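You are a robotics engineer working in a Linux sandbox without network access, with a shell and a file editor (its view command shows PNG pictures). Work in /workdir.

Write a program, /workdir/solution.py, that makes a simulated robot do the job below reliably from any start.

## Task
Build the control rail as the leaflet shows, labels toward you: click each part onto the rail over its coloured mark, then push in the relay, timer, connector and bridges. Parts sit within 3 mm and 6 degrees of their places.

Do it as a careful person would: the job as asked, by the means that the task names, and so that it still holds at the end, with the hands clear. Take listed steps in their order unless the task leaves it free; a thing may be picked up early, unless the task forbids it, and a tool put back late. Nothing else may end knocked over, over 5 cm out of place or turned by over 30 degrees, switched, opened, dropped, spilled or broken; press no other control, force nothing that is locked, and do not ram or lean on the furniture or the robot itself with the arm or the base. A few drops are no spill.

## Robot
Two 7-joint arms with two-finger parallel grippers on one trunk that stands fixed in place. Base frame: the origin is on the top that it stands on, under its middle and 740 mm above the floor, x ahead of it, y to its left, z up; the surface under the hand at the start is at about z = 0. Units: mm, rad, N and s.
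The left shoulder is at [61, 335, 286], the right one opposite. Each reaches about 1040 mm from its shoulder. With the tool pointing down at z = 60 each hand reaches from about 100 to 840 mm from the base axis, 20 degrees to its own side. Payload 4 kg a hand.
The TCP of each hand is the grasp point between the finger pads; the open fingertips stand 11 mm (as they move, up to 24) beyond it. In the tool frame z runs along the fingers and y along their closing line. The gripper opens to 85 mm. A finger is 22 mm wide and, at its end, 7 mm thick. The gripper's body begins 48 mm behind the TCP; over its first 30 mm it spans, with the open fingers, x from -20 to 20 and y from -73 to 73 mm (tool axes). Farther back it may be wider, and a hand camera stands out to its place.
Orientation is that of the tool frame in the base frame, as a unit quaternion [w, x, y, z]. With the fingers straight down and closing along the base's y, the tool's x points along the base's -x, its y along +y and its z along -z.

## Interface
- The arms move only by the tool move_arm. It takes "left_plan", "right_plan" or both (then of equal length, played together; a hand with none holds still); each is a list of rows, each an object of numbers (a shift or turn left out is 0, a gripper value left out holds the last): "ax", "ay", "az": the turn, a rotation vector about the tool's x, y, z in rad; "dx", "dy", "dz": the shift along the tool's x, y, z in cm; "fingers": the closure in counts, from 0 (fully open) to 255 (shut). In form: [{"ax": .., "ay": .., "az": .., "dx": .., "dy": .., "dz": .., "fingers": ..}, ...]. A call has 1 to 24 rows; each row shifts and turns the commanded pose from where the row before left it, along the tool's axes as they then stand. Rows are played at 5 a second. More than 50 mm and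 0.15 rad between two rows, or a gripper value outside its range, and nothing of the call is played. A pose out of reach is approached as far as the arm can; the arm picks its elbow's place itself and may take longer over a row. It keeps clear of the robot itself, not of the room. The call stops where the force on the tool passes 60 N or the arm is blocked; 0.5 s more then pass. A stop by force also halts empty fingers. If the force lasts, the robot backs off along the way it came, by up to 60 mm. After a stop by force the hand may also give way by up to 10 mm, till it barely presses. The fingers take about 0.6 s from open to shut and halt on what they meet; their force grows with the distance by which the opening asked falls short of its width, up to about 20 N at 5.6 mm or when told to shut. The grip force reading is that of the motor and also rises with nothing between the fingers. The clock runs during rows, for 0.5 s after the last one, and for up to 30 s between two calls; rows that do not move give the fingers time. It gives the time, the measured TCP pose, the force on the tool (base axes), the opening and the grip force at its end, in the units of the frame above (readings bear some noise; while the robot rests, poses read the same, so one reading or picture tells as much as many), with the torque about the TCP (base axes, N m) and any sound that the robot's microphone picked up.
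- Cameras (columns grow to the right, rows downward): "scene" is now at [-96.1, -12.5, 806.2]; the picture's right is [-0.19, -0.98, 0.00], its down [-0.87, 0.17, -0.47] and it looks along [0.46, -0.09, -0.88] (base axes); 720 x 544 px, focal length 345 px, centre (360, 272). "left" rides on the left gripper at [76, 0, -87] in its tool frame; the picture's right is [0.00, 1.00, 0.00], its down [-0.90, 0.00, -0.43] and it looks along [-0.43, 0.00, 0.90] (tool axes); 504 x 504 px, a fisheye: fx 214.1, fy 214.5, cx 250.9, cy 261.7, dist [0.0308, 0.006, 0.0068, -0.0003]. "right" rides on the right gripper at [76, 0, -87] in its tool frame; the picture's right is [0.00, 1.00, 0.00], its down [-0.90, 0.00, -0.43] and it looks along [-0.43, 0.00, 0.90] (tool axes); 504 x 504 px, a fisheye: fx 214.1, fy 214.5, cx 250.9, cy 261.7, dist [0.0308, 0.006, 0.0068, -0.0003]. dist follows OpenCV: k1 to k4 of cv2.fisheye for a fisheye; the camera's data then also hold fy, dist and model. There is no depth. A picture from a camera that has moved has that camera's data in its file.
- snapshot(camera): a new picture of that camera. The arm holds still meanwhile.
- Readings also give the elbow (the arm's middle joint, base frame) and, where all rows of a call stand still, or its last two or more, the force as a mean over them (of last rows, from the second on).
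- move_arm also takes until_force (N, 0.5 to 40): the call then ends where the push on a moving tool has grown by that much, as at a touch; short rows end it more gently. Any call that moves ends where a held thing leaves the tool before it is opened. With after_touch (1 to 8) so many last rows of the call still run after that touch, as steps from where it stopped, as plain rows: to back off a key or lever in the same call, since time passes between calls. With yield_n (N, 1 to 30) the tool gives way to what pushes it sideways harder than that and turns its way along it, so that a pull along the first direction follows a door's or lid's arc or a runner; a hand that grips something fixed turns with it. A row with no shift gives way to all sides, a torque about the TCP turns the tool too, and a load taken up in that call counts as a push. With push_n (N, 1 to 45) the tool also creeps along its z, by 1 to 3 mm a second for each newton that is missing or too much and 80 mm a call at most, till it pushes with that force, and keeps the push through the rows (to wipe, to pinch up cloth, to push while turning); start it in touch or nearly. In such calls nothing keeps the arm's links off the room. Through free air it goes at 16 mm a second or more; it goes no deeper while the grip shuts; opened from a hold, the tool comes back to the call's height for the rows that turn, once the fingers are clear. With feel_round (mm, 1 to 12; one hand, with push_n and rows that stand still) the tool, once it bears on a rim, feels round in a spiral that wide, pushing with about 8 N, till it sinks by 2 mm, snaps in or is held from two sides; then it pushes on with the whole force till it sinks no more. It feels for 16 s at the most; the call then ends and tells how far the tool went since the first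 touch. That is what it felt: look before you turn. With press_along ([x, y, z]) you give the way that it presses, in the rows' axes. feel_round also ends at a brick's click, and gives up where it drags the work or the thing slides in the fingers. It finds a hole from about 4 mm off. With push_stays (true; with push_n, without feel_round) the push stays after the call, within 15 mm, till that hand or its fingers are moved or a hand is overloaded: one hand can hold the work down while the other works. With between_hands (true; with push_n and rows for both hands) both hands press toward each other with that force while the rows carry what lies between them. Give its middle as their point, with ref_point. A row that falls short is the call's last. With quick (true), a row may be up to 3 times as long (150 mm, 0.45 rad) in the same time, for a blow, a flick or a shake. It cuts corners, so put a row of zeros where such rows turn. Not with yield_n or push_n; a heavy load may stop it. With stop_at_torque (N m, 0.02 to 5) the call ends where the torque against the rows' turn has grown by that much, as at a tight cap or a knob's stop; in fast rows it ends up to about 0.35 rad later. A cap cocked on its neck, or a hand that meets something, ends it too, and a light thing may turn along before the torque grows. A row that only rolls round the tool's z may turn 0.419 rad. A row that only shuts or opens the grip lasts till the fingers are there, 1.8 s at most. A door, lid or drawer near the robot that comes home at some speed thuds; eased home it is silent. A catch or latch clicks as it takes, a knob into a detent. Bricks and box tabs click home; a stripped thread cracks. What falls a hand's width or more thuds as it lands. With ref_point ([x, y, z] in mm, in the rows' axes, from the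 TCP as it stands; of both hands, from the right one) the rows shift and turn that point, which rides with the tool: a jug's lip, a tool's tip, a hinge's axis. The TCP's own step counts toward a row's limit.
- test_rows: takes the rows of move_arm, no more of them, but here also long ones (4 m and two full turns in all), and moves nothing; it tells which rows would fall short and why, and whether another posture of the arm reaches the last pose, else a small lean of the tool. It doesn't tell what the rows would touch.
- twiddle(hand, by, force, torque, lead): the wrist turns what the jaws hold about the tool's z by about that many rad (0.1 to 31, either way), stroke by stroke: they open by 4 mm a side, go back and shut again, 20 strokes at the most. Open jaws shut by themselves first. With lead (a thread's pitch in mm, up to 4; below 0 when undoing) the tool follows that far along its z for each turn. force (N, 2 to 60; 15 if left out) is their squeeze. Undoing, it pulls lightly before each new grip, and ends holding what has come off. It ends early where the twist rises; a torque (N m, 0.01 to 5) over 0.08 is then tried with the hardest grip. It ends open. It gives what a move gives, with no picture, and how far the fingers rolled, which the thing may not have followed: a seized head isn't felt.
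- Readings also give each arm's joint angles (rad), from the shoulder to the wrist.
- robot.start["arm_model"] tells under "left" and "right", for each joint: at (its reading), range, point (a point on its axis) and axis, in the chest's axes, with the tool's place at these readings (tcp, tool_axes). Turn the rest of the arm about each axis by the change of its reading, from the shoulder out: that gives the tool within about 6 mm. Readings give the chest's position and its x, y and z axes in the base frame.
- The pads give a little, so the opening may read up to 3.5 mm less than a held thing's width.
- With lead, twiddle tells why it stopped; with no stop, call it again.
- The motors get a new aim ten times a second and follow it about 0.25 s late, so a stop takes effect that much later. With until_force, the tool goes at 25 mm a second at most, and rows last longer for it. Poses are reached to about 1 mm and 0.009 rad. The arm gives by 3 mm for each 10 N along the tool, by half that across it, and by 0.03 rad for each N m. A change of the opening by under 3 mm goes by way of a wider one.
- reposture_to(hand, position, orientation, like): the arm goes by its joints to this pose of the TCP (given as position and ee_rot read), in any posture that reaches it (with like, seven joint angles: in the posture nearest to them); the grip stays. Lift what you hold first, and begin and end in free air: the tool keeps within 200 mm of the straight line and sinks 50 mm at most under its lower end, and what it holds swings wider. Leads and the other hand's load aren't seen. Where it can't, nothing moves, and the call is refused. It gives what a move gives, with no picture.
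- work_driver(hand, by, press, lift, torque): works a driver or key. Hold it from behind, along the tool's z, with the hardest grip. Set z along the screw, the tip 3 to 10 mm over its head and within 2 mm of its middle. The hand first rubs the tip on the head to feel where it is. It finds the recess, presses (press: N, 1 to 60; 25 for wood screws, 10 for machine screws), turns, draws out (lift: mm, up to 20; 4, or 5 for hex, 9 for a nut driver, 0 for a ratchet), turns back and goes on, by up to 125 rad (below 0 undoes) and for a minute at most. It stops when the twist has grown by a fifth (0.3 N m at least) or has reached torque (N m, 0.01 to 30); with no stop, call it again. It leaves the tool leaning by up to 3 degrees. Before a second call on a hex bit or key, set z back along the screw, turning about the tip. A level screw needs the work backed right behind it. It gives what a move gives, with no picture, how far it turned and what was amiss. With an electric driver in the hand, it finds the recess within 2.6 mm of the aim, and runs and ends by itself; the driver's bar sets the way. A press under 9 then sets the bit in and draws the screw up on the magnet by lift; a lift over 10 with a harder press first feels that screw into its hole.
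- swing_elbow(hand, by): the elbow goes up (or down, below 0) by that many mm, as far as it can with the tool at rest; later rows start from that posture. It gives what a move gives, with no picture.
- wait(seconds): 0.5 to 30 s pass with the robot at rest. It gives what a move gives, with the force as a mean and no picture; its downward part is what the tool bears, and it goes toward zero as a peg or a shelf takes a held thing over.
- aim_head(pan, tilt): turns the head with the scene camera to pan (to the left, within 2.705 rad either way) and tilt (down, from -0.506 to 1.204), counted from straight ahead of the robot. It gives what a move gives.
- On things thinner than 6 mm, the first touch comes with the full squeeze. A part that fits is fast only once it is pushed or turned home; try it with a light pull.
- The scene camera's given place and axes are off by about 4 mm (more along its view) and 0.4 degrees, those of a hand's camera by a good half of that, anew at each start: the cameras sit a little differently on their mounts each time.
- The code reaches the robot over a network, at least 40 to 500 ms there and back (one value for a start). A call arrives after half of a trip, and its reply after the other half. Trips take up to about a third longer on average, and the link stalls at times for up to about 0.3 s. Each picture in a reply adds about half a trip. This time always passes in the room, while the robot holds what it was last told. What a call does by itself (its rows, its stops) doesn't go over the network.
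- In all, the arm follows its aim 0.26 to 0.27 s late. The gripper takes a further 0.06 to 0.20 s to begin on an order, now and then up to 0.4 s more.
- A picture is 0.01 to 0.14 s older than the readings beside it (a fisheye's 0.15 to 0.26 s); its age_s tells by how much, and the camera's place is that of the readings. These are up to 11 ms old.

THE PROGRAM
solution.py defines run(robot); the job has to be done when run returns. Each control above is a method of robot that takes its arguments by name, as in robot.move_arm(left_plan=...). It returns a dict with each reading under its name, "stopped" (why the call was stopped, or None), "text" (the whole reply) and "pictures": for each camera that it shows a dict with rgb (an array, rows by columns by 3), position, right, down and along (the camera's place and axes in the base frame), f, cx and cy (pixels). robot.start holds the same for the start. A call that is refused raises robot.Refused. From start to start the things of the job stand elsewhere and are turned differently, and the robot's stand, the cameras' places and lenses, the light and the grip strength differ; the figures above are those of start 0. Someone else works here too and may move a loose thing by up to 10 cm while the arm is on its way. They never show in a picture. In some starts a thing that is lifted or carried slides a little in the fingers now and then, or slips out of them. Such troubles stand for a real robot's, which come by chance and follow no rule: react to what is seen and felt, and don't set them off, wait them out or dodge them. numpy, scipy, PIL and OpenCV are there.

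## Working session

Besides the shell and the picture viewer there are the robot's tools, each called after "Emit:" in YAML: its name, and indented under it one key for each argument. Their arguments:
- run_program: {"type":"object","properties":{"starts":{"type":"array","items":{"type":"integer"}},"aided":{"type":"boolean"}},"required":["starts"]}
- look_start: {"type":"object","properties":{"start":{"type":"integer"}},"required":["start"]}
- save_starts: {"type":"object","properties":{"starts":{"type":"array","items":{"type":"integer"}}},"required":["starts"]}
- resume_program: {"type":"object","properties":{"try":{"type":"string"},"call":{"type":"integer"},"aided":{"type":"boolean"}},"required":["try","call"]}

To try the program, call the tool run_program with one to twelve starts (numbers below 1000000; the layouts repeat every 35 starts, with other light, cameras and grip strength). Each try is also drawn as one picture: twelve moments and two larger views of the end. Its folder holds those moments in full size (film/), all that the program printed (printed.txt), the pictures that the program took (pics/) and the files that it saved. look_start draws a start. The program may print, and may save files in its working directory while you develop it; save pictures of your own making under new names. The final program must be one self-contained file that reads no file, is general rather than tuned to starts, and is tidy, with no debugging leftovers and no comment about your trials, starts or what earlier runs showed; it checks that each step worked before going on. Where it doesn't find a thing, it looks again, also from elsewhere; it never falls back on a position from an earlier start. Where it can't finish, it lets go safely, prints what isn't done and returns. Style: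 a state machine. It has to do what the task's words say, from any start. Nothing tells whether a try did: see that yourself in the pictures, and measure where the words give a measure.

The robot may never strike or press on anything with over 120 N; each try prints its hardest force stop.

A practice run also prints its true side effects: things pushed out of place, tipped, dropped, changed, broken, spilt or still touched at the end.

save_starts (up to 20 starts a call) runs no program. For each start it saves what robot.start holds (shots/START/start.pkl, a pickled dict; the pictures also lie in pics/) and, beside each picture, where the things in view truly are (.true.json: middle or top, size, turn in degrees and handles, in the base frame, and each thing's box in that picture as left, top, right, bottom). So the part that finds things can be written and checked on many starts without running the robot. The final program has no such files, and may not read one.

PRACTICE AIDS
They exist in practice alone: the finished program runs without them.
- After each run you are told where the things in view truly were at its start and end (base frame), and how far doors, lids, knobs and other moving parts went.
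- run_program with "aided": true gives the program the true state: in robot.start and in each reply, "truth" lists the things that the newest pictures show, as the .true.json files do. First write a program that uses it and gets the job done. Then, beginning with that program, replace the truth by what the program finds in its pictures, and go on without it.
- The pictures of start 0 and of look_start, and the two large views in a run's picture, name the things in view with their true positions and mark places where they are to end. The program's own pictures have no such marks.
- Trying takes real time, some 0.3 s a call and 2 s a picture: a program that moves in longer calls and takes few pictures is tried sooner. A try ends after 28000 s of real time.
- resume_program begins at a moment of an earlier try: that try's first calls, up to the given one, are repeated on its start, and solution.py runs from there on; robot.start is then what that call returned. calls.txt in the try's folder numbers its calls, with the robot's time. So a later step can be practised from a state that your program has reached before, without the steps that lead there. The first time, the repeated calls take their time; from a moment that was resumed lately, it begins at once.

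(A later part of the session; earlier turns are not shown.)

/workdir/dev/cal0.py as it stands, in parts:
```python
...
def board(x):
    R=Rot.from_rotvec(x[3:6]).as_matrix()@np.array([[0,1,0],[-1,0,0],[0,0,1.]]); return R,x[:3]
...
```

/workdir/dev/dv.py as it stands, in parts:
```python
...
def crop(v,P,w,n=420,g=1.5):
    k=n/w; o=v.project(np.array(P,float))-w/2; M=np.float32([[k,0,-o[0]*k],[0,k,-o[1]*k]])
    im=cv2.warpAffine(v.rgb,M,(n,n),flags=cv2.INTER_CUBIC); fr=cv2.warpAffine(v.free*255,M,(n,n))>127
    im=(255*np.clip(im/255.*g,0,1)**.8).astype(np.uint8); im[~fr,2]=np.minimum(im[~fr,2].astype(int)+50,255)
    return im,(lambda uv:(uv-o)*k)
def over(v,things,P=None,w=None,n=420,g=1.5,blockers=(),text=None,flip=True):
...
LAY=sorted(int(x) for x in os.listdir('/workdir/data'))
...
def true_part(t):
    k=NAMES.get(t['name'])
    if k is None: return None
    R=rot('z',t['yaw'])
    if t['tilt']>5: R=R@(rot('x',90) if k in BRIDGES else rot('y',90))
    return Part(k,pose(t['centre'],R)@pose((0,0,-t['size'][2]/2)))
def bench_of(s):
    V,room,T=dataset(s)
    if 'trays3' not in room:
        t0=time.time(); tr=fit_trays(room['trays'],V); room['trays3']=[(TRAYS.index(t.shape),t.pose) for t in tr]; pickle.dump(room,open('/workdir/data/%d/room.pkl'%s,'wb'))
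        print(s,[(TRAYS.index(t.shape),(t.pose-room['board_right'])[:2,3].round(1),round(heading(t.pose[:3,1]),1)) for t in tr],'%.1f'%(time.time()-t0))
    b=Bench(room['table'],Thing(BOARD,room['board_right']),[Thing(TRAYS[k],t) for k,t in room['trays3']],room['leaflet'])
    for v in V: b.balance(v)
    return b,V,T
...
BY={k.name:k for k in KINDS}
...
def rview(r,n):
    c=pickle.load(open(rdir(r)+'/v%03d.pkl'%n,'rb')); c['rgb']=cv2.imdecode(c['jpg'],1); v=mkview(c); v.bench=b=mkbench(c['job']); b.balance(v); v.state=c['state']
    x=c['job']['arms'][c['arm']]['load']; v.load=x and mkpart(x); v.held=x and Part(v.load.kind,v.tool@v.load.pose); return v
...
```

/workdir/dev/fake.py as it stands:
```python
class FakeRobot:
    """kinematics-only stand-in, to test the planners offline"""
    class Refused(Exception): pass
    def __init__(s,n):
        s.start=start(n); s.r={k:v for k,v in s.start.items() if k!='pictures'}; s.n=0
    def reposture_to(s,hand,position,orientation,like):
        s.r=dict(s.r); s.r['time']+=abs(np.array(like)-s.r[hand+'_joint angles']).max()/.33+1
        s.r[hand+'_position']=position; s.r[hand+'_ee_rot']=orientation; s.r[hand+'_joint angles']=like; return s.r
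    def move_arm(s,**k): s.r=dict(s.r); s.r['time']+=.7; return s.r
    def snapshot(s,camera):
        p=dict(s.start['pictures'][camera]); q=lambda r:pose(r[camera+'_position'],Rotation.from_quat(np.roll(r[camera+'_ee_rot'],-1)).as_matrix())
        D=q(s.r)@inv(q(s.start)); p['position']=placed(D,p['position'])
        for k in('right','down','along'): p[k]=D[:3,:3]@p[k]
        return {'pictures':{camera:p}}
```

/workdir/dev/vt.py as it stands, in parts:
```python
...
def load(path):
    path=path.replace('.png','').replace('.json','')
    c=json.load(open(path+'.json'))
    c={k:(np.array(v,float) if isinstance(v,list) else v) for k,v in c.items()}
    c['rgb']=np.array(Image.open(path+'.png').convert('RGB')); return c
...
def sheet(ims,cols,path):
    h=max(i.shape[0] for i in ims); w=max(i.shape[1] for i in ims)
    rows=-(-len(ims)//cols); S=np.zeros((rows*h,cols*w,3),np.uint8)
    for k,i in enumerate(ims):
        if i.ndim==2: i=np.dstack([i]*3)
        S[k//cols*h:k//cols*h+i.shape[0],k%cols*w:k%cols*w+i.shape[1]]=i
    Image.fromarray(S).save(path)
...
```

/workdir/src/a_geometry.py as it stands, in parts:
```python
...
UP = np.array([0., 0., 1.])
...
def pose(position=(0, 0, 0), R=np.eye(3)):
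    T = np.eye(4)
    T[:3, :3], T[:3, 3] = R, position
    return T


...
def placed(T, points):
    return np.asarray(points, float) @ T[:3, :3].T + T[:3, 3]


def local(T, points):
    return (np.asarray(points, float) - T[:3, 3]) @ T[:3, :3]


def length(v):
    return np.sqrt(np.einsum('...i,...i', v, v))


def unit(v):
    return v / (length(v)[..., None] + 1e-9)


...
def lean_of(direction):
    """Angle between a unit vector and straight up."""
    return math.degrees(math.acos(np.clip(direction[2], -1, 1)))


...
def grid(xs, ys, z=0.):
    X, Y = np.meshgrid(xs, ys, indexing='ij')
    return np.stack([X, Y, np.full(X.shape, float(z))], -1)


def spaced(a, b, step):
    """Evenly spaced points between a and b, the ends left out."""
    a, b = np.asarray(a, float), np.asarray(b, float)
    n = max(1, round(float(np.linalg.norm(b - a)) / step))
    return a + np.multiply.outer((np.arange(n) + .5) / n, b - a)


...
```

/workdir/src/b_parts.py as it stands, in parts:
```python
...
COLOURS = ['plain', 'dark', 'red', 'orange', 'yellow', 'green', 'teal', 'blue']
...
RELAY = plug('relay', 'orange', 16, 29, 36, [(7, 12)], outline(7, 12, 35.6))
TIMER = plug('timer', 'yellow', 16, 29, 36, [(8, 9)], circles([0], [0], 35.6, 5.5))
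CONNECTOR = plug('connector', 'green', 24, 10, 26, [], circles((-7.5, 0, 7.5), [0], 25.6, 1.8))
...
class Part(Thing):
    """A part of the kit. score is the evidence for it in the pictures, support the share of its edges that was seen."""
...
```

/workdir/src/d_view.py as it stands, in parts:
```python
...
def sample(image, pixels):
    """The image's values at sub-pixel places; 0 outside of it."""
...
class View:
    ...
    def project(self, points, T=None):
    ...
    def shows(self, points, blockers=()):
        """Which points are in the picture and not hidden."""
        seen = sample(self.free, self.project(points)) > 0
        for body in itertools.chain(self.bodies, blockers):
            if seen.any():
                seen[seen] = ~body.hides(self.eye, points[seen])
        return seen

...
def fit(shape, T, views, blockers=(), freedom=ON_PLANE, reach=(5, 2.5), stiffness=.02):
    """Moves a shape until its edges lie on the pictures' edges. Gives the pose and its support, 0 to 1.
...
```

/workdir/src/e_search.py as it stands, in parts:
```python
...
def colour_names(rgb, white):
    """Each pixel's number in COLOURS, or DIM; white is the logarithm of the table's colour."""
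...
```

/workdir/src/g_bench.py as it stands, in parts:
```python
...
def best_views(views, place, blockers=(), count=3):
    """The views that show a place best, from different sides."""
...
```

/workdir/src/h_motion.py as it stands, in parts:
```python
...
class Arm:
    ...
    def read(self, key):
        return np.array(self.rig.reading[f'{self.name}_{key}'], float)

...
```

```bash
cd /workdir; dev/L 011 915 1100 140
```

```text
 915 1600s r 9x[-0.1 0.2 25.9] {'uf': 6} [161.9 115.1 38.1] F [0.1 0. 0.1] g 44.4 0.1 
 916 1601s r 1x[-0.3 -0.5 2.3] [161.6 115.2 36.1] F [-0.2 0. -0.3] g 44.4 0.1 
 917 1603s r 1x[0.0 0.0 0.0] f255 [161.7 115.3 36.2] F [0.5 1. 0.5] g 28.8 19.8 
 view 153 right
 919 1605s r 3x[-0.0 0.0 -20.0] [160.8 115.3 56.4] F [-0.4 -1. 0.3] g 28.8 19.8 
 920 1607s r 5x[-0.1 0.8 -79.4] [161.3 114.7 136.6] F [-0.9 -0.3 -0.6] g 28.8 19.5 
carry timer cpu 126
 921 1610s repo r [310.3 -55.2 135.8] F [-0.1 -0.1 -1.2] g 28.8 19.9 
 922 1610s r 1x[0.0 0.0 0.0] [310.3 -55.1 135.6] F [ 0.8 0.6 -0.5] g 28.8 19.7 
 view 154 right
insert timer cpu 127
 924 1614s r 3x[0.4 -0.3 41.8] {'uf': 6} [309.9 -55.9 93.5] F [ 0. -0.4 -0.5] g 28.8 20.0 
 view 155 right
 926 1616s r 1x[-1.0 -0.0 3.9] [310. -57.3 89.3] F [-0.7 0. 1. ] g 28.8 20.2 
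 927 1617s r 3x[0.0 0.0 0.0] [310. -57. 89.6] F [-0.3 -0.2 0. ] g 28.8 20.1 
 928 1619s r 3x[0.2 -0.1 2.0] [310.1 -56.6 88.3] F [-0.3 -0.7 1. ] g 28.8 19.8 
 929 1620s r 3x[-0.2 -0.2 2.0] [310.1 -57. 86.1] F [-0.6 -1. 0.2] g 28.8 19.5 
 930 1621s r 3x[0.2 -0.2 2.0] [309.2 -56.6 83.4] F [ 0.2 0.7 -0.6] g 28.8 19.8 
 931 1623s r 3x[-0.2 0.7 2.0] [310. -56.9 81.9] F [ 0.1 -0.7 -0.9] g 28.8 18.9 
 932 1624s r 3x[0.1 -0.1 2.0] [309.8 -56.9 79.8] F [ 0.2 0.1 -0.6] g 28.8 19.8 
 933 1626s r 3x[0.1 0.1 2.0] [309.8 -55.7 77.8] F [0.2 2.3 0.2] g 28.8 19.8 
 934 1627s r 3x[-1.1 0.1 2.0] [309.9 -55.9 77.1] F [-1.7 3.5 2.4] g 28.8 19.1 
 935 1629s r 3x[0.1 -0.0 2.0] [309.8 -55.9 76. ] F [-0.6 4. 3.6] g 28.8 19.5 
 936 1630s r 3x[0.1 -0.0 2.0] [309.8 -55.8 74.3] F [-1.8 2.2 6. ] g 28.8 20.1 
 937 1631s r 3x[0.1 -0.0 2.0] [309.9 -55.8 73.6] F [-1.9 3.2 7.2] g 28.8 20.1 
 938 1633s r 3x[0.1 -0.0 2.0] [309.9 -55.8 71. ] F [-1.6 2.8 6.7] g 28.8 19.5 heard: snap
 939 1634s r 1x[-0.1 0.0 -1.9] [309.9 -55.9 71. ] F [-0.9 3.7 2.1] g 28.8 19.5 
 940 1636s r 1x[0.0 0.0 0.0] f150 [309.8 -55.9 70.9] F [0.2 0.6 0.2] g 35.2 0.1 
 941 1637s r 3x[-0.6 -0.0 -20.0] [310.7 -58. 90.1] F [0.3 0. 0. ] g 35.2 0.1 
 942 1638s r 3x[1.0 -1.0 -31.7] [309.4 -55.7 121.3] F [-0.5 -0.6 0.2] g 35.2 0.0 
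verify connector cpu 127
 943 1640s r 1x[0.0 0.0 0.0] f0 [308.9 -55.9 121.1] F [-0.8 -0.4 0. ] g 85.2 0.0 
 view 156 right
plan connector cpu 128
approach connector cpu 130
 945 1647s repo r [ 261.3 -415.1 302.2] F [ 0.3 -0.5 -0.7] g 85.2 0.1 
 946 1652s repo l [545.5 383. 222. ] F [0.6 0. 0.3] g 84.7 0.0 
 947 1656s repo l [ 168.7 -252. 108.6] F [ 0.4 -0.1 0.3] g 84.7 0.1 
 948 1658s l 1x[0.0 0.0 0.0] [ 169.1 -251.9 109. ] F [-0.3 -0.6 1.2] g 84.7 0.1 
 view 157 left
grasp connector cpu 130
 PICK [ 171. -252. 13.] up 0 left carry tip [ 0. 0. 13.] w 10 25 lean 0 cost 2.3 seen 0.61 93
 950 1661s l 2x[0.4 1.2 52.4] f180 {'uf': 8} [ 170. -252. 55.8] F [-0.4 -0.2 0.1] g 24.9 0.0 
 951 1663s l 6x[0.4 0.4 15.3] {'uf': 6} [ 170.6 -251.6 40.8] F [-0.8 -0.5 0.7] g 24.9 0.1 
 952 1664s l 1x[-0.1 -0.1 3.3] [ 170.8 -251.2 37.3] F [ 0.1 -0.4 0. ] g 24.9 0.0 
 953 1666s l 1x[0.0 0.0 0.0] f255 [ 170.6 -251.6 37.7] F [-0.9 -0.6 0.4] g 9.8 19.5 
 view 158 left
 955 1668s l 3x[-0.0 0.0 -20.0] [ 170.6 -251. 57.5] F [0.2 0. 0. ] g 9.8 19.7 
 956 1670s l 5x[-0.7 0.1 -79.0] [ 171.1 -251.9 136.7] F [ 0.3 -0.7 1. ] g 9.8 20.6 
carry connector cpu 130
 957 1671s repo r [ 261.6 -415. 302.1] F [0. 0.5 0.1] g 85.2 0.2 
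 958 1674s repo l [292.9 14.9 136.3] F [-0.2 -0.4 -0.2] g 9.8 19.7 
 959 1675s l 1x[0.0 0.0 0.0] [292.7 14.4 136.2] F [0.7 0.6 0. ] g 9.8 19.8 
 view 159 left
insert connector cpu 131
 961 1677s l 2x[0.3 0.7 14.8] {'uf': 6} [292.8 14.9 121.2] F [ 0. -0.3 -0.7] g 9.8 19.9 
 view 160 left
 963 1679s l 1x[-0.5 0.3 3.7] [293.6 14.5 118.2] F [ 0.2 -1.1 0. ] g 9.8 19.6 
 964 1680s l 3x[0.0 0.0 0.0] [293.4 13.9 117.9] F [ 0.1 -0.1 -0.4] g 9.8 19.8 
 965 1682s l 3x[0.5 -0.3 2.0] [293.5 14.9 115.8] F [ 0. -0.1 -0.4] g 9.8 19.3 
 966 1683s l 3x[-0.5 -0.4 2.0] [292.3 14.1 113.8] F [-1. 0.7 -0.8] g 9.8 19.4 
 967 1684s l 3x[0.3 0.8 2.0] [293.6 14.7 111.9] F [ 0.6 0.5 -0.4] g 9.8 19.3 
 968 1686s l 3x[-0.3 -0.5 2.0] [293.3 14.4 110.2] F [-0.3 -0.2 0.2] g 9.8 20.2 
 969 1687s l 3x[0.0 -0.2 2.0] [292.7 14.4 108.1] F [-0.1 -0.4 -0.2] g 9.8 19.3 
 970 1689s l 3x[0.0 0.4 2.0] [293.8 14.9 106.3] F [0.3 1.2 1.3] g 9.8 19.2 
 971 1690s l 3x[-0.5 -0.7 2.0] [293.8 14.8 105.3] F [0.7 3.1 1.9] g 9.8 19.7 
 972 1692s l 3x[0.0 -0.0 2.0] [293.8 14.6 104.5] F [2.1 5.6 6.4] g 9.8 19.9 
 973 1693s l 3x[0.0 -0.0 2.0] [293.6 14.7 103.4] F [1.3 5.6 7. ] g 9.8 20.2 
 974 1694s l 3x[0.0 -0.0 2.0] [293.6 14.7 101.1] F [-0.1 3.5 7.4] g 9.8 19.6 
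 975 1696s l 3x[0.0 -0.0 2.0] [293.7 14.4 99.7] F [0.5 5.7 7.1] g 9.8 19.7 heard: snap
 976 1697s l 1x[-0.0 0.0 -2.2] [293.6 14.4 99.7] F [2.5 4.5 2.9] g 9.8 19.8 
 977 1698s l 1x[0.0 0.0 0.0] f207 [293.6 14.4 99.7] F [-0.2 0.4 0.3] g 15.9 0.0 
 978 1700s l 3x[-0.2 -0.0 -20.0] [292. 13.3 118.1] F [ 0.1 0.7 -0.2] g 15.9 0.1 
 979 1701s l 2x[1.0 1.5 -6.6] [293.7 14.5 124.8] F [-0.5 0.3 0.2] g 15.9 0.0 
verify red bridge cpu 131
 980 1703s l 1x[0.0 0.0 0.0] f0 [293.6 14.5 124.4] F [ 0.1 -0.5 -0.8] g 84.3 0.2 
 view 161 left
plan red bridge cpu 132
approach red bridge cpu 133
 982 1708s repo l [278.6 329.8 301.9] F [-0.2 -0.2 0.4] g 84.3 0.0 
 983 1712s repo r [ 359.2 -201.3 222.6] F [-0.6 -0.8 -0.6] g 85.2 0.1 
 984 1714s repo r [200.4 49.2 108.5] F [-0.2 -0.8 -0.1] g 85.2 0.0 
 985 1716s r 1x[0.0 0.0 0.0] [200.8 49. 108.6] F [0.5 0. 0. ] g 85.2 0.1 
 view 162 right
grasp red bridge cpu 133
 PICK [204. 42. 4.] up 90 right hand_over tip [-0. -2.5 7. ] w 23 38 lean 0 cost 4.2 seen 0.65 129
 987 1720s r 3x[-0.2 -2.1 70.3] f141 {'uf': 8} [198.7 46.7 38. ] F [ 0.3 0. -0.6] g 38.4 0.0 
 988 1721s r 1x[0.1 0.9 -0.3] [199.8 47.8 39.1] F [-0.2 -1. 0.6] g 38.4 0.1 
 989 1722s r 4x[0.1 -0.4 10.1] {'uf': 6} [200.2 47.6 29.2] F [-0.6 0. 0.8] g 38.4 0.0 
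 990 1724s r 1x[0.5 -0.5 3.2] [199. 47.1 25.2] F [0.5 0.1 0.3] g 38.4 0.0 
 991 1724s r 1x[0.0 0.5 -0.6] [199.2 47.2 25.6] F [0.8 0.3 0.5] g 38.4 0.0 
 992 1726s r 1x[0.0 0.0 0.0] f255 [199.2 47.2 25.6] F [ 0.2 -0.1 0.2] g 22.7 19.5 
 view 163 right
 994 1728s r 3x[-0.0 -0.0 -20.0] [199. 47.8 46.8] F [-0.1 0.6 0.2] g 22.7 20.0 
 995 1730s r 6x[-0.7 -0.3 -80.9] [199.2 46.4 127.5] F [-0.1 1.1 0. ] g 22.7 19.6 
hand_over red bridge cpu 134
 996 1734s repo r [230.4 13. 200.7] F [ 0.1 0.3 -0.6] g 22.7 19.8 
 997 1739s repo r [380.5 -0.4 164.8] F [-0.5 -0.1 0.9] g 22.7 21.1 
 998 1740s l 1x[0.0 0.0 0.0] f177 [278.7 329.8 301.8] F [ 0.2 0.7 -0.2] g 26.2 0.2 
 999 1744s repo l [379.7 96.8 232.3] F [ 0.6 -0.3 -0.6] g 26.2 0.0 
 view 164 right
SETBACK the bridge has slid in the hand
recover red bridge cpu 134
set_down red bridge cpu 134
 1001 1749s repo l [261.4 415.4 302.2] F [0.4 0.1 0.1] g 26.2 0.1 
 1002 1753s repo r [172.6 214.5 434. ] F [-0.5 -1.1 0.3] g 22.7 19.9 
 1003 1756s repo r [182.2 75.9 124.5] F [-0.5 0.3 0.6] g 22.7 20.0 
 1004 1757s r 1x[0.0 0.0 0.0] [182.1 76.4 124.1] F [ 0.5 -0.5 0.2] g 22.7 19.9 
 view 165 right
 1006 1762s r 3x[3.8 0.2 88.5] {'uf': 6} [181.4 75.4 36.7] F [ 0. -0.4 -1.1] g 22.7 19.8 
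 1007 1763s r 1x[0.0 -0.8 2.6] [182.7 76.4 33.8] F [ 0.2 0.5 -0.1] g 22.7 20.0 
 1008 1765s r 10x[0.5 0.0 12.0] {'uf': 2.5} [182.2 76.4 25.5] F [ 1.1 0. -0.7] g 22.7 20.1 stopped in row 9 (right hand): the force on the t
 1009 1767s r 1x[0.0 0.0 0.0] f150 [182.2 76.4 25.5] F [-0.2 0.3 -0.4] g 35.1 0.1 
 1010 1768s r 3x[-0.8 0.0 -20.0] [182.4 76.7 46.1] F [ 0.6 -0.7 -0.1] g 35.1 0.1 
 1011 1770s r 5x[-3.0 0.2 -75.6] [181.4 76.7 122.1] F [0.7 0.3 0. ] g 35.1 0.2 
 1012 1772s r 1x[0.0 0.0 0.0] f0 [181.4 76.7 121.8] F [ 0.1 0.4 -0.5] g 85.1 0.1 
 view 166 right
plan red bridge cpu 136
approach red bridge cpu 138
 1014 1776s repo r [182.4 75.9 108.5] F [ 0.5 0.2 -0.5] g 85.1 0.1 
 1015 1777s r 1x[0.0 0.0 0.0] [182.5 76. 108.8] F [-0.8 -0.2 -0.3] g 85.1 0.0 
 view 167 right
grasp red bridge cpu 138
 PICK [178. 81. 4.] up 90 right hand_over tip [-0. -2.5 7. ] w 23 38 lean 0 cost 4.4 seen 0.63 143
 1017 1782s r 3x[0.1 -0.2 70.5] f141 {'uf': 8} [182.8 76.3 38.2] F [-0.1 0.3 0.6] g 38.8 0.1 
 1018 1783s r 4x[-0.1 0.3 9.2] {'uf': 6} [182.3 75.3 29.1] F [-0.5 0.6 -0.7] g 38.8 0.0 
 1019 1784s r 1x[-0.4 -0.8 3.1] [182.7 76.9 25.9] F [0.5 0. 0.5] g 38.8 0.0 
 1020 1785s r 1x[0.4 0.5 -0.0] [182.3 75.6 25.7] F [-0.7 -0.2 0.4] g 38.8 0.1 
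 1021 1787s r 1x[0.0 0.0 0.0] f255 [182.4 75.7 25.7] F [ 0.1 -0.1 -0.3] g 22.9 19.7 
 view 168 right
 1023 1789s r 3x[-0.0 0.0 -20.0] [182.5 75.8 46.1] F [-0.2 0.6 -0.4] g 22.9 19.8 
 1024 1791s r 6x[-0.1 0.1 -80.5] [183.2 75.4 127.6] F [ 0.2 0.7 -0.3] g 22.9 20.3 
hand_over red bridge cpu 138
 1025 1795s repo r [380.3 0.2 220.3] F [-0.8 -0.2 0.2] g 22.9 20.9 
 1026 1796s l 1x[0.0 0.0 0.0] f177 [261.5 415.2 302.1] F [ 0.1 -0.3 0.2] g 26.2 0.0 
 1027 1800s repo l [379.8 99.5 283.9] F [-0.3 0.3 0.8] g 26.2 0.0 
 view 169 right
 1029 1804s l 2x[-0.5 0.3 59.6] {'uf': 6} [380.9 56.7 241.8] F [-0.3 -0.5 0. ] g 26.2 0.0 
 1030 1805s l 1x[0.4 0.1 1.3] [380.9 56.1 240.8] F [0.3 0.8 0.6] g 26.2 0.1 
 1031 1806s l 1x[0.4 -0.2 0.4] [379.5 55.1 240.5] F [-0.3 0.5 0.1] g 26.2 0.0 
 1032 1807s l 1x[-0.7 0.2 -0.4] [380.8 55.4 241.6] F [-0.5 0.8 -0.6] g 26.2 0.1 
 1033 1808s l 1x[0.3 0.7 0.4] [380.3 56.2 240.6] F [ 0.7 -1. -0.3] g 26.2 0.1 
 view 170 left
 1035 1810s l 5x[-0.1 -0.4 12.4] {'uf': 4} [379.9 46.4 232.7] F [-0.3 -0.9 0.2] g 26.2 0.0 
 1036 1811s l 1x[-0.5 0.5 1.8] [381.1 45.6 231.1] F [-0.8 0.6 -0.8] g 26.2 0.0 
 1037 1812s l 1x[0.6 -0.1 0.1] [379.7 46. 231.3] F [-0.2 0.1 -0.2] g 26.2 0.0 
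 1038 1813s l 1x[-0.6 -0.2 0.5] [380.8 44.6 231.3] F [ 0. -0.2 -0.2] g 26.2 0.0 
 1039 1814s l 1x[0.3 0.5 -0.4] [380.8 46.3 230.7] F [-0.3 0.1 -0.8] g 26.2 0.1 
 1040 1815s l 1x[0.3 -0.7 0.3] [380.4 45. 230.6] F [ 0.4 -1.5 -0.6] g 26.2 0.0 
 1041 1817s l 1x[0.0 0.0 0.0] f255 [380.1 44.4 231.1] F [-1. -2.7 2.2] g 9.0 19.8 
 1042 1818s r 1x[0.0 0.0 0.0] f138 [379.8 -0.1 220.4] F [ 0.2 -0.4 0.2] g 39.1 0.0 
 1043 1820s r 5x[-0.0 0.0 -25.0] [379.9 -17.6 238.4] F [0.2 0. 0. ] g 39.1 0.0 
 view 171 right
 1045 1822s r 3x[0.0 -0.0 -70.0] [380. -67.9 287.7] F [-0.1 -0.4 0.4] g 39.1 0.1 
carry red bridge cpu 139
 1046 1826s repo r [ 278.2 -330.6 302.2] F [-0.9 0.1 0.2] g 39.1 0.0 
 1047 1830s repo l [310.8 -81.9 140.9] F [-0.4 -0.6 0. ] g 9.0 19.5 
 1048 1831s l 1x[0.0 0.0 0.0] [310.8 -81.7 141. ] F [-0.1 -0.5 -0.2] g 9.0 19.7 
 view 172 left
insert red bridge cpu 139
 1050 1834s l 2x[1.4 -1.2 22.4] {'uf': 6} [309.2 -80. 118.2] F [-0.5 -0.2 -0.3] g 9.0 19.7 
 view 173 left
 1052 1836s l 1x[0.3 0.4 3.8] [310.4 -79.9 114.4] F [-1.5 0.3 0.3] g 9.0 19.9 
 1053 1837s l 3x[0.0 0.0 0.0] [310.2 -79.9 114.5] F [ 0. 0.2 -0.8] g 9.0 20.6 
 1054 1838s l 3x[0.2 -0.6 2.0] [309.3 -79.9 112.5] F [ 0.7 0.3 -0.1] g 9.0 20.1 
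 1055 1840s l 3x[0.2 0.3 2.0] [309.4 -80. 110.3] F [-0.5 -0.3 -1. ] g 9.0 19.6 
 1056 1841s l 3x[0.3 0.2 2.0] [309.5 -79.3 108. ] F [ 0.9 -0.5 0.1] g 9.0 20.0 
 1057 1843s l 3x[-0.4 0.1 2.0] [309.6 -80.3 106.2] F [-0.7 -0.4 -0.2] g 9.0 19.4 
 1058 1844s l 3x[0.6 -0.0 2.0] [309.7 -79.3 104. ] F [ 0. -0.5 0.6] g 9.0 20.1 
 1059 1846s l 3x[-0.4 -0.1 2.0] [309.3 -80.2 102.6] F [-0.1 -0.3 0.5] g 9.0 19.4 
 1060 1847s l 3x[0.5 0.3 2.0] [309.9 -80. 100.5] F [-0.7 -1. 0.4] g 9.0 19.7 
 1061 1848s l 3x[0.3 -0.3 2.0] [309.8 -79.8 98.4] F [ 0.5 -0.5 0.8] g 9.0 20.1 
 1062 1850s l 3x[0.1 -0.2 2.0] [309.3 -79.6 96.9] F [ 0.5 -2.5 1.2] g 9.0 19.3 
 1063 1851s l 3x[0.1 -0.0 2.0] [309.3 -79.8 94.5] F [-0.6 -1.1 0.6] g 9.0 19.5 
 1064 1853s l 3x[0.1 0.3 2.0] [309.6 -79.8 94.5] F [-0.5 -1.3 2.9] g 9.0 20.4 
 1065 1854s l 3x[0.1 0.0 2.0] [309.7 -79.8 94.4] F [-2.1 -0.8 8.1] g 9.0 20.0 
 1066 1855s l 3x[0.1 0.0 2.0] [309.9 -80.2 94.7] F [-2.4 0.5 11.5] g 9.0 20.1 
 1067 1857s l 3x[0.1 0.0 2.0] [310.1 -80.5 94.2] F [-1.4 1.3 14.3] g 9.0 19.7 
 1068 1858s l 3x[0.1 0.0 2.0] [310.2 -80.5 93.8] F [-2. 2.3 17.6] g 9.0 19.2 
 1069 1859s l 1x[-0.2 -0.0 -6.6] [310.2 -80.5 93.8] F [ 0.9 -1.5 4.9] g 9.0 19.5 
 1070 1861s l 1x[0.0 0.0 0.0] f210 [310.1 -80.3 93.7] F [ 0.5 -0.4 -1.4] g 15.1 0.0 
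 1071 1862s l 3x[-0.6 -0.0 -20.0] [309.5 -78.9 111.3] F [-0.7 -0.3 0.1] g 15.1 0.0 
 1072 1864s l 2x[-1.8 0.7 -11.6] [309.8 -80.3 123.1] F [ 0.2 -0.9 -0.1] g 15.1 0.0 
verify red bridge cpu 140
 1073 1865s l 1x[0.0 0.0 0.0] f0 [310.2 -80.4 122.8] F [-0.1 -0.9 0. ] g 85.2 0.0 
 view 174 left
plan red bridge cpu 140
approach red bridge cpu 145
 1075 1877s repo l [ 221.7 -127. 108.4] F [-0.3 0. -0.3] g 85.2 0.1 
 1076 1878s l 1x[0.0 0.0 0.0] [ 221.7 -127.1 108.5] F [-0.2 -0.2 0.7] g 85.2 0.1 
 view 175 left
grasp red bridge cpu 145
 PICK [ 222. -127. 4.] up 90 left set_down tip [ 0. -2.5 13.5] w 27 42 lean 0 cost 4.5 seen 0.58 124
 1078 1882s l 3x[0.0 -0.9 70.7] f129 {'uf': 8} [ 221.8 -125.8 37.5] F [ 0.7 -0.6 0. ] g 41.7 0.1 
 1079 1884s l 3x[0.2 0.4 8.8] {'uf': 6} [ 221.8 -126.5 28.8] F [ 0.6 -0.2 0.1] g 41.7 0.0 
 1080 1885s l 1x[-0.0 -0.2 3.1] [ 221.7 -126.2 25.7] F [-0.3 -0.5 -0.5] g 41.7 0.2 
 1081 1886s l 1x[0.0 0.0 0.0] f255 [ 221.8 -126.3 26. ] F [-0.5 0.5 -0.3] g 26.7 19.6 
 view 176 left
 1083 1888s l 3x[0.0 0.0 -20.0] [ 221.9 -126.1 46.9] F [0. 0.9 1.3] g 26.7 20.3 
 1084 1890s l 5x[-0.0 0.2 -77.3] [ 220.8 -126.4 123.9] F [ 0.7 -0.7 0. ] g 26.7 19.7 
set_down red bridge cpu 145
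 1085 1893s repo l [177.3 -82.8 123.9] F [ 0.1 0.5 -1. ] g 26.7 19.5 
 1086 1894s l 1x[0.0 0.0 0.0] [177.5 -83. 123.8] F [0.3 0.4 0.1] g 26.7 20.1 
 view 177 left
set_down red bridge cpu 146
 1088 1896s repo l [177.2 -83.3 127.5] F [-0.4 -0.1 0.3] g 26.7 19.5 
 1089 1897s l 1x[0.0 0.0 0.0] [177. -83.4 127.7] F [0. 0.7 0.6] g 26.7 19.2 
 view 178 left
 1091 1902s l 3x[-5.8 0.1 88.6] {'uf': 6} [178.3 -83. 38.9] F [ 0.7 0.1 -0.9] g 26.7 20.0 
 1092 1903s l 1x[-0.4 1.0 1.6] [177.1 -84.1 37.9] F [0. 0.1 0.3] g 26.7 19.5 
 1093 1904s l 1x[-0.3 -0.3 0.8] [176.6 -83.7 36.7] F [ 0.8 0.5 -0.3] g 26.7 19.4 
 1094 1907s l 10x[-0.9 0.1 12.0] {'uf': 2.5} [176.8 -84.3 26.9] F [-0.6 0.1 0.6] g 26.7 19.5 stopped in row 10 (left hand): the force on the
 1095 1908s l 1x[0.0 0.0 0.0] f138 [176.8 -84.3 26.9] F [-0.4 0.1 0.6] g 39.3 0.2 
 1096 1909s l 3x[1.5 -0.0 -19.9] [176.9 -84.2 46.3] F [-0.4 -0.1 0.3] g 39.3 0.1 
 1097 1911s l 5x[5.6 0.3 -75.2] [176.6 -84.4 122.1] F [-0.3 0.1 -0.2] g 39.3 0.0 
 1098 1913s l 1x[0.0 0.0 0.0] f0 [176.5 -84.5 121.8] F [ 0. 0.5 -0.1] g 85.2 0.0 
 view 179 left
plan red bridge cpu 147
approach red bridge cpu 149
 1100 1921s repo l [182.4 -79.6 108.5] F [0.3 0.3 0.3] g 85.2 0.0 
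```

```bash
cd /workdir; cat > /tmp/q1.py <<'E'
exec(open('/workdir/dev/dv.py').read())
ims=[]
for n in (203,204,207):
    v=rview('011',n); b=v.bench; p=b.loose[0]
    print(p.kind.name,p.middle,p.pose[:3,:3], local(b.board.pose,p.middle),[local(t.pose,p.middle) for t in b.trays])
    ims.append(over(v,[p],w=120,n=330))
for n in (110,114,127):
    v=rview('011',n); p=[q for q in v.bench.loose if q.kind is TIMER]
    if not p: continue
    im,f=crop(v,p[0].middle,60,330); ims.append(im)
    names=colour_names(v.rgb,v.white); top=placed(p[0].pose,grid(np.arange(-7,8,1.5),np.arange(-9,10,1.5),36)); px=v.project(top).round().astype(int); print(names[px[...,1],px[...,0]])
sheet(ims,3)
E
python /tmp/q1.py; cat dev/vt.py | grep -n "def sheet" -A8
```

```text
blue bridge [297.83 100.53   4.2 ] [[ 0.95  0.   -0.31]
 [-0.31  0.   -0.95]
 [ 0.    1.    0.  ]] [-173.04  -11.94    4.2 ] [array([-462.82,  -43.75,    4.2 ]), array([117.37, -43.58,   4.2 ])]
blue bridge [297.83 100.53   4.2 ] [[ 0.95  0.   -0.31]
 [-0.31  0.   -0.95]
 [ 0.    1.    0.  ]] [-172.88  -12.44    4.2 ] [array([-462.82,  -43.75,    4.2 ]), array([117.37, -43.58,   4.2 ])]
blue bridge [297.83 100.53   4.2 ] [[ 0.95  0.   -0.31]
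 [-0.31  0.   -0.95]
 [ 0.    1.    0.  ]] [-172.98  -12.27    4.2 ] [array([-462.82,  -43.75,    4.2 ]), array([117.37, -43.58,   4.2 ])]
[[4 4 4 4 4 4 4 4 4 4 4 4 4]
 [4 4 4 4 4 4 4 4 4 4 4 4 4]
 [4 4 4 4 4 4 1 1 4 4 4 4 4]
 [4 4 4 4 4 1 8 8 4 4 4 4 4]
 [4 4 4 4 4 8 8 8 8 4 4 4 4]
 [4 4 4 4 4 8 8 8 8 4 4 4 4]
 [4 4 4 4 4 4 1 1 4 4 4 4 4]
 [4 4 4 4 4 4 4 4 4 4 4 4 4]
 [4 4 4 4 4 4 4 4 4 4 4 4 4]
 [4 4 4 4 4 4 4 4 4 4 4 4 4]]
[[4 4 4 4 4 4 4 4 4 4 4 4 4]
 [4 4 4 4 4 4 4 4 4 4 4 4 4]
 [4 4 4 4 4 4 4 4 4 4 4 4 4]
 [4 4 4 4 4 1 1 1 4 4 4 4 4]
 [4 4 4 4 1 1 1 1 4 4 4 4 4]
 [4 4 4 4 1 1 1 1 4 4 4 4 4]
 [4 4 4 4 4 1 1 4 4 4 4 4 4]
 [4 4 4 4 4 4 4 4 4 4 4 4 4]
 [4 4 4 4 4 4 4 4 4 4 4 4 4]
 [4 4 4 4 4 4 4 4 4 4 4 4 4]]
[[4 4 4 4 4 4 4 4 4 4 4 4 4]
 [4 4 4 4 4 4 4 4 4 4 4 4 4]
 [4 4 4 4 4 4 4 4 4 4 4 4 4]
 [4 4 4 4 4 4 4 4 4 4 4 4 4]
 [4 4 4 4 4 4 4 4 4 4 4 4 4]
 [4 4 4 4 4 4 4 4 4 4 4 4 4]
 [4 4 4 4 4 4 4 4 4 4 4 4 4]
 [4 4 4 4 4 4 4 4 4 4 4 4 4]
 [4 4 4 4 4 4 4 4 4 4 4 4 4]
 [4 4 4 4 4 4 4 4 4 4 4 4 4]]
40:def sheet(ims,cols,path):
41-    h=max(i.shape[0] for i in ims); w=max(i.shape[1] for i in ims)
42-    rows=-(-len(ims)//cols); S=np.zeros((rows*h,cols*w,3),np.uint8)
43-    for k,i in enumerate(ims):
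44-        if i.ndim==2: i=np.dstack([i]*3)
45-        S[k//cols*h:k//cols*h+i.shape[0],k%cols*w:k%cols*w+i.shape[1]]=i
46-    Image.fromarray(S).save(path)
47-def gain(im,g=1.5): return np.clip(im.astype(float)*g,0,255).astype(np.uint8)
48-import pickleTraceback (most recent call last):
  File "/tmp/q1.py", line 12, in <module>
    sheet(ims,3)
    ~~~~~^^^^^^^
TypeError: sheet() missing 1 required positional argument: 'path'
```

View /workdir/v/a.png

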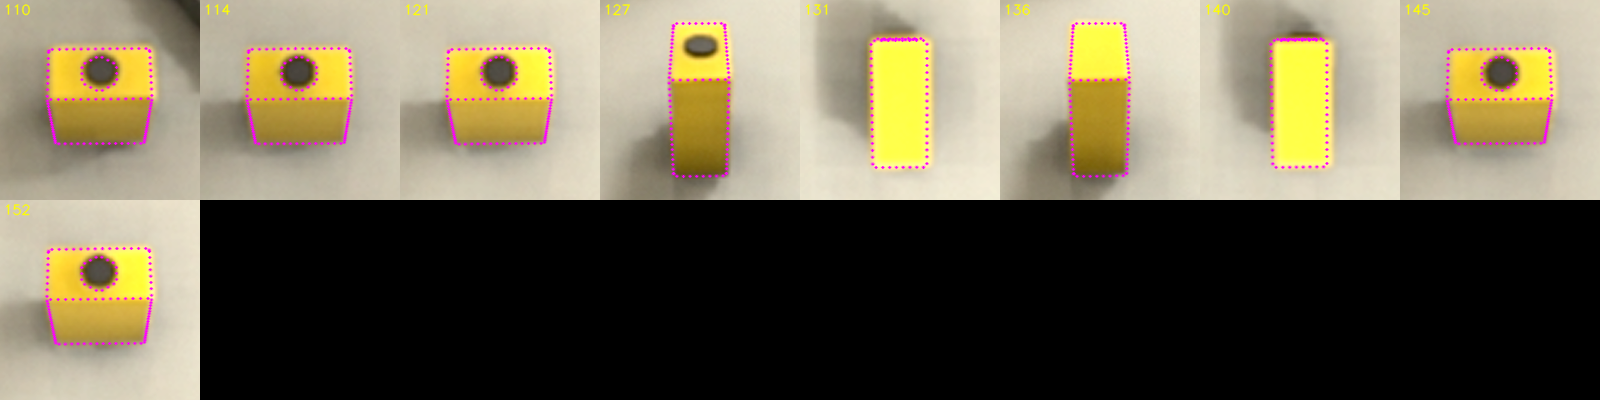

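```bash
cd /workdir; echo "_sheet=sheet
def sheet(ims,cols,path='/workdir/v/a.png'): _sheet(ims,cols,path)" >> dev/dv.py; sed -i '/^for n in (110/,/^    names/d' /tmp/q1.py; python /tmp/q1.py >/dev/null; cat dev/fake.py
```

```text
class FakeRobot:
    """kinematics-only stand-in, to test the planners offline"""
    class Refused(Exception): pass
    def __init__(s,n):
        s.start=start(n); s.r={k:v for k,v in s.start.items() if k!='pictures'}; s.n=0
    def reposture_to(s,hand,position,orientation,like):
        s.r=dict(s.r); s.r['time']+=abs(np.array(like)-s.r[hand+'_joint angles']).max()/.33+1
        s.r[hand+'_position']=position; s.r[hand+'_ee_rot']=orientation; s.r[hand+'_joint angles']=like; return s.r
    def move_arm(s,**k): s.r=dict(s.r); s.r['time']+=.7; return s.r
    def snapshot(s,camera):
        p=dict(s.start['pictures'][camera]); q=lambda r:pose(r[camera+'_position'],Rotation.from_quat(np.roll(r[camera+'_ee_rot'],-1)).as_matrix())
        D=q(s.r)@inv(q(s.start)); p['position']=placed(D,p['position'])
        for k in('right','down','along'): p[k]=D[:3,:3]@p[k]
        return {'pictures':{camera:p}}
```

View /workdir/v/a.png

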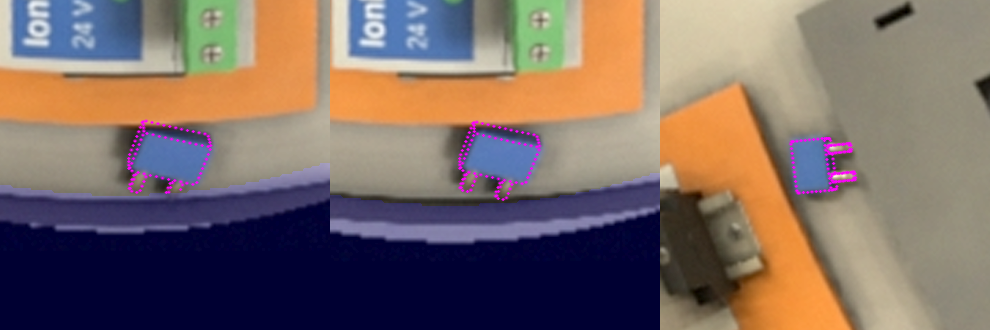

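```bash
cd /workdir; cat > /tmp/q2.py <<'E'
exec(open('/workdir/dev/dv.py').read())
def mott(v,T,kind,pts,n):
    P=placed(T,pts); facing=unit(v.eye-P.mean(0))@(T[:3,:3]@n); d=length(v.eye-P.mean(0))
    if facing<.25 or not v.shows(P).all(): return None
    rgb=sample(v.rgb,v.project(P)); names=colour_names(rgb,v.white); c=rgb.astype(float)
    return facing,d,(names!=COLOURS.index(kind.colour)).mean(),length(c.std(0))/length(c.mean(0))
R={}
for s in LAY:
    b,V,T=bench_of(s)
    for t in T:
        p=true_part(t)
        if p is None or p.kind not in(RELAY,TIMER,CONNECTOR) or t['tilt']>5: continue
        seen=best_views(V,p.middle); p.pose,sup=fit(p.shape,p.pose,seen)
        x,y,z=p.shape.size
        for v in V:
            if length(v.eye-p.middle)>380: continue
            r=mott(v,p.pose,p.kind,grid(spaced(-x/2+3,x/2-3,1),spaced(-y/2+3,y/2-3,1),z).reshape(-1,3),UP)
            if r: R.setdefault((p.kind.name,'top'),[]).append(r)
            for sg in(1,-1):
                g=grid(spaced(-x/2+3,x/2-3,1),spaced(-y/2+3,y/2-3,1),z).reshape(-1,3)
                if p.kind is CONNECTOR: pts=np.c_[g[:,0],np.full(len(g),sg*y/2),g[:,1]+z-5]; n=np.array([0,sg,0])
                else: pts=np.c_[np.full(len(g),sg*x/2),g[:,1],g[:,0]+z-8]; n=np.array([sg,0,0])
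                r=mott(v,p.pose,p.kind,pts,n)
                if r: R.setdefault((p.kind.name,'side'),[]).append(r)
for k,a in sorted(R.items()):
    a=np.array(a)
    for lo,hi in((.25,.5),(.5,1)):
        m=(a[:,0]>lo)&(a[:,0]<=hi)
        if m.any(): print(k,lo,m.sum(),'off',np.percentile(a[m,2],[0,5,50,95,100]),'std',np.percentile(a[m,3],[0,5,50,95,100]))
E
python /tmp/q2.py
```

```text
('relay', 'side') 0.25 4 off [0. 0. 0. 0. 0.] std [0.03 0.04 0.06 0.08 0.08]
('relay', 'side') 0.5 1 off [0. 0. 0. 0. 0.] std [0.03 0.03 0.03 0.03 0.03]
('relay', 'top') 0.5 6 off [0.   0.08 0.72 0.95 1.  ] std [0.15 0.15 0.18 0.3  0.34]
('timer', 'side') 0.5 2 off [0. 0. 0. 0. 0.] std [0.02 0.02 0.02 0.03 0.03]
('timer', 'top') 0.5 3 off [0.   0.   0.01 0.04 0.04] std [0.36 0.36 0.38 0.39 0.39]
```

```bash
cd /workdir; ls data/0 | grep -v '^v'; cat /tmp/p1.py
```

```text
log.txt
parts.pkl
room.pkl
exec(open('/workdir/dev/dv.py').read()); exec(open('/workdir/dev/fake.py').read())
BY={k.name:k for k in KINDS}
def goal_of(b,i):
    if i<13: return b.board.pose@pose((MARKS[i],0,SEAT))
    k,h,seat=PLUGS[i-13]; return b.board.pose@pose((np.mean([MARKS[j] for j in h]),0,SEAT))@pose(seat)
for s in list(map(int,sys.argv[1:])) or LAY:
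    b,V,T=bench_of(s); del V
    b.loose=[Part(BY[p[0]],p[1]) for p in pickle.load(open('/workdir/data/%d/parts.pkl'%s,'rb'))]
    rig=Rig(FakeRobot(s)); rig.room=b.tall; pl=Planner(rig,b); T0=time.time(); out=[]
    for i,k in enumerate(KIT):
        for n in range(4):
            t0=time.time(); g=goal_of(b,i); p=pl.pick([q for q in b.loose if q.kind is k],g)
            if not p: print(s,k.name,'NO PLAN',[(q.middle.round(),round(lean_of(q.pose[:3,2]))) for q in b.loose if q.kind is k]); break
            tip=placed(p.grip.tool,(0,0,tip_reach(p.grip.width)))
            if len(sys.argv)==2 or (n and p.purpose=='set_down') or p.cost>7: print(s,'%-14s'%k.name,p.part.middle.round(),'up %.0f'%lean_of(p.part.pose[:3,2]),p.arm.name,p.purpose,'tip',tip.round(1),'w',p.grip.width,p.grip.opening,'lean %.0f'%lean_of(-p.reach.tool[:3,2]),'cost %.1f %.1f %.1f'%(p.grip.cost,p.reach.cost,p.cost),'%.1fs'%(time.time()-t0))
            b.loose.remove(p.part)
            if p.purpose!='set_down': break
            load=Part(k,inv(p.grip.tool)); r=pl.setting_down(p.arm,load,p.grip.width,g); P=r.tool@load.pose; b.loose.append(Part(k,pose(P[:3,3]*(1,1,0)+UP*resting(k,P[:3,:3])[2,3],P[:3,:3])))
            out.append(k.name[:5])
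        b.fitted.append(Part(k,g))
    print(s,'total %.0fs'%(time.time()-T0),out)
```

```bash
cd /workdir; python - <<'E'
t=open('/tmp/q2.py').read()
t=t.replace("""    for t in T:
        p=true_part(t)
        if p is None or p.kind not in(RELAY,TIMER,CONNECTOR) or t['tilt']>5: continue
        seen=best_views(V,p.middle); p.pose,sup=fit(p.shape,p.pose,seen)
""","""    for p in [Part(BY[p[0]],p[1]) for p in pickle.load(open('/workdir/data/%d/parts.pkl'%s,'rb'))]:
        if p.kind not in(RELAY,TIMER,CONNECTOR): continue
        if lean_of(p.pose[:3,2])>5: print(s,p.kind.name,lean_of(p.pose[:3,2]))
        v=best_views(V,p.middle)[0]; IM.append(over(v,[p],n=130,text='%d'%s,g=1))
""").replace("R={}","R={}; IM=[]")+"\nsheet(IM,12)\n"
open('/tmp/q2.py','w').write(t)
E
python /tmp/q2.py
```

```text
('connector', 'side') 0.25 22 off [0.   0.   0.   0.   0.18] std [0.03 0.03 0.06 0.2  0.2 ]
('connector', 'side') 0.5 22 off [0. 0. 0. 0. 0.] std [0.01 0.02 0.03 0.07 0.09]
('connector', 'top') 0.5 71 off [0.   0.   0.   0.02 1.  ] std [0.03 0.04 0.08 0.15 0.2 ]
('relay', 'side') 0.25 41 off [0.   0.   0.   0.   0.15] std [0.02 0.02 0.05 0.08 0.1 ]
('relay', 'side') 0.5 28 off [0. 0. 0. 0. 0.] std [0.02 0.02 0.03 0.05 0.05]
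('relay', 'top') 0.25 2 off [0. 0. 0. 0. 0.] std [0.24 0.24 0.31 0.38 0.39]
('relay', 'top') 0.5 88 off [0.   0.   0.12 0.67 1.  ] std [0.15 0.21 0.35 0.43 0.46]
('timer', 'side') 0.25 35 off [0. 0. 0. 0. 0.] std [0.01 0.02 0.03 0.09 0.11]
('timer', 'side') 0.5 23 off [0. 0. 0. 0. 0.] std [0.01 0.02 0.03 0.07 0.08]
('timer', 'top') 0.5 79 off [0.   0.   0.07 0.16 0.21] std [0.25 0.3  0.4  0.48 0.49]
```

View /workdir/v/a.png

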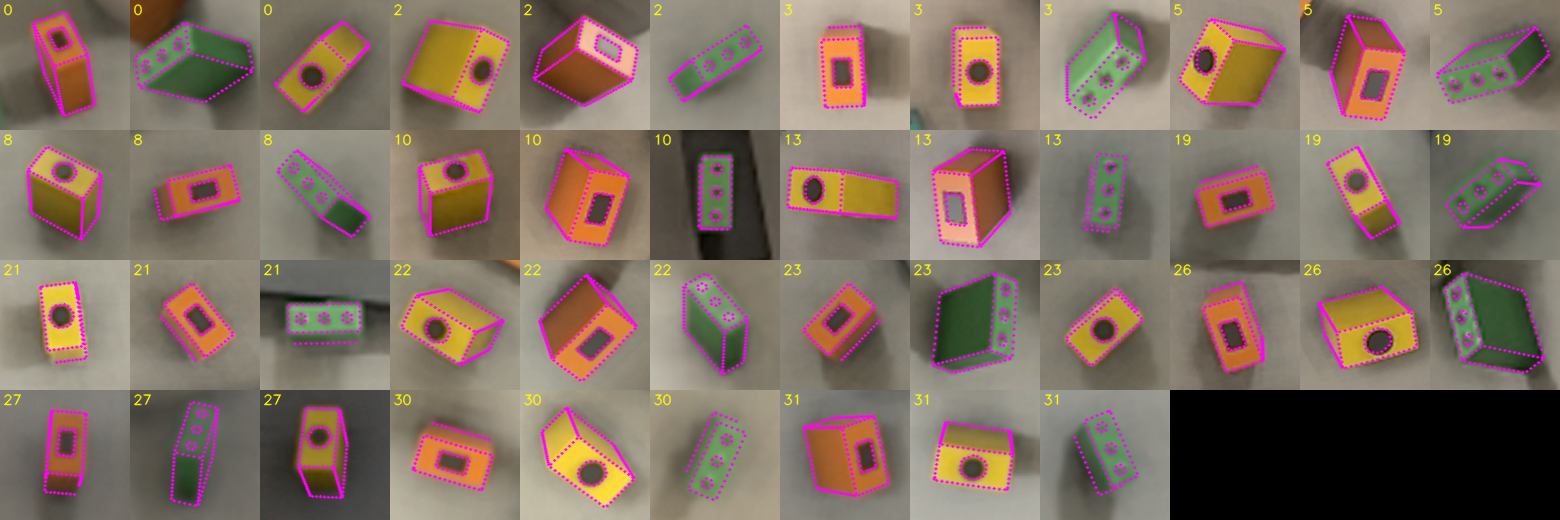

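```bash
cd /workdir; cat > /tmp/q3.py <<'E'
exec(open('/workdir/dev/dv.py').read())
def mott(v,T,pts,n):
    P=placed(T,pts); facing=unit(v.eye-P.mean(0))@(T[:3,:3]@n); d=length(v.eye-P.mean(0))
    if facing<.45 or not v.shows(P).all(): return None
    c=sample(v.rgb,v.project(P)).astype(float)
    c2=cv2.GaussianBlur(c,(0,0),3,borderType=cv2.BORDER_REFLECT)
    return d/facing**.5,length((c-c2).reshape(-1,3).std(0))/length(c.mean((0,1))),length(c.reshape(-1,3).std(0))/length(c.mean((0,1)))
def mott2(v,T,pts,n):
    P=placed(T,pts); facing=unit(v.eye-P.mean((0,1)))@(T[:3,:3]@n); d=length(v.eye-P.mean((0,1)))
    if facing<.45 or not v.shows(P.reshape(-1,3)).all(): return None
    c=sample(v.rgb,v.project(P)).astype(float)
    c2=cv2.GaussianBlur(c,(0,0),3,borderType=cv2.BORDER_REFLECT)
    return d/facing**.5,length((c-c2).reshape(-1,3).std(0))/length(c.mean((0,1))),length(c.reshape(-1,3).std(0))/length(c.mean((0,1)))
R={}
def do(p,V):
    x,y,z=p.shape.size
    for v in V:
        if length(v.eye-p.middle)>380: continue
        g=grid(spaced(-x/2+2.5,x/2-2.5,1),spaced(-y/2+2.5,y/2-2.5,1),z)
        r=mott2(v,p.pose,g,UP)
        if r: R.setdefault((p.kind.name,'top'),[]).append(r)
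        for sg in(1,-1):
            if p.kind is CONNECTOR: pts=np.dstack([g[...,0],0*g[...,0]+sg*y/2,g[...,1]+z-7]); n=np.array([0,sg,0])
            else: pts=np.dstack([0*g[...,0]+sg*x/2,g[...,1],g[...,0]+z-10]); n=np.array([sg,0,0])
            r=mott2(v,p.pose,pts,n)
            if r: R.setdefault((p.kind.name,'side'),[]).append(r)
for s in LAY:
    b,V,T=bench_of(s)
    for p in [Part(BY[p[0]],p[1]) for p in pickle.load(open('/workdir/data/%d/parts.pkl'%s,'rb'))]:
        if p.kind in(RELAY,TIMER,CONNECTOR): do(p,V)
for k,a in sorted(R.items()):
    a=np.array(a)
    for lo,hi in((0,240),(240,300),(300,600)):
        m=(a[:,0]>lo)&(a[:,0]<=hi)
        if m.any(): print(k,lo,m.sum(),'hp',(100*np.percentile(a[m,1],[0,5,50,95,100])).round(1),'std',(100*np.percentile(a[m,2],[0,5,50,95,100])).round(1))
R={}
v=rview('011',157); do([p for p in v.bench.loose if p.kind is CONNECTOR][0],[v]); print(R)
E
python /tmp/q3.py
```

```text
('connector', 'side') 300 22 hp [ 1.2  1.8  2.2  6.3 10.9] std [ 1.6  2.2  2.9 10.7 12.3]
('connector', 'top') 240 12 hp [ 5.3  5.5  8.9 12.8 13.1] std [ 5.9  6.4  9.7 13.6 14.1]
('connector', 'top') 300 59 hp [ 1.9  3.1  6.7 14.9 17.2] std [ 2.8  4.2  7.9 15.8 18.8]
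('relay', 'side') 240 1 hp [1.3 1.3 1.3 1.3 1.3] std [3. 3. 3. 3. 3.]
('relay', 'side') 300 32 hp [0.9 1.1 1.6 2.8 5.4] std [2.  2.2 3.6 5.6 9.7]
('relay', 'top') 0 16 hp [ 9.9 13.2 19.8 23.9 26.2] std [19.3 21.9 37.3 41.4 43.5]
('relay', 'top') 240 29 hp [ 7.7  8.1 17.6 23.1 24.3] std [14.5 17.  33.  40.2 40.9]
('relay', 'top') 300 44 hp [ 6.8 10.4 16.1 19.8 22. ] std [15.3 22.5 31.4 37.9 40.7]
('timer', 'side') 240 3 hp [1.1 1.1 1.1 1.2 1.2] std [2.3 2.4 3.2 3.3 3.3]
('timer', 'side') 300 27 hp [0.9 1.1 1.5 2.4 3.4] std [1.5 1.6 3.1 7.5 8.7]
('timer', 'top') 0 6 hp [17.3 17.6 19.6 22.4 23.1] std [39.9 40.  41.5 44.7 45.3]
('timer', 'top') 240 29 hp [10.8 14.3 18.7 22.2 22.4] std [26.1 30.4 39.  45.8 45.9]
('timer', 'top') 300 44 hp [ 9.9 11.7 16.6 20.  21.1] std [24.  27.4 36.8 42.7 43.7]
{('connector', 'top'): [(np.float64(199.71077580624754), np.float64(0.12360364279075815), np.float64(0.1405558077704633))]}
```

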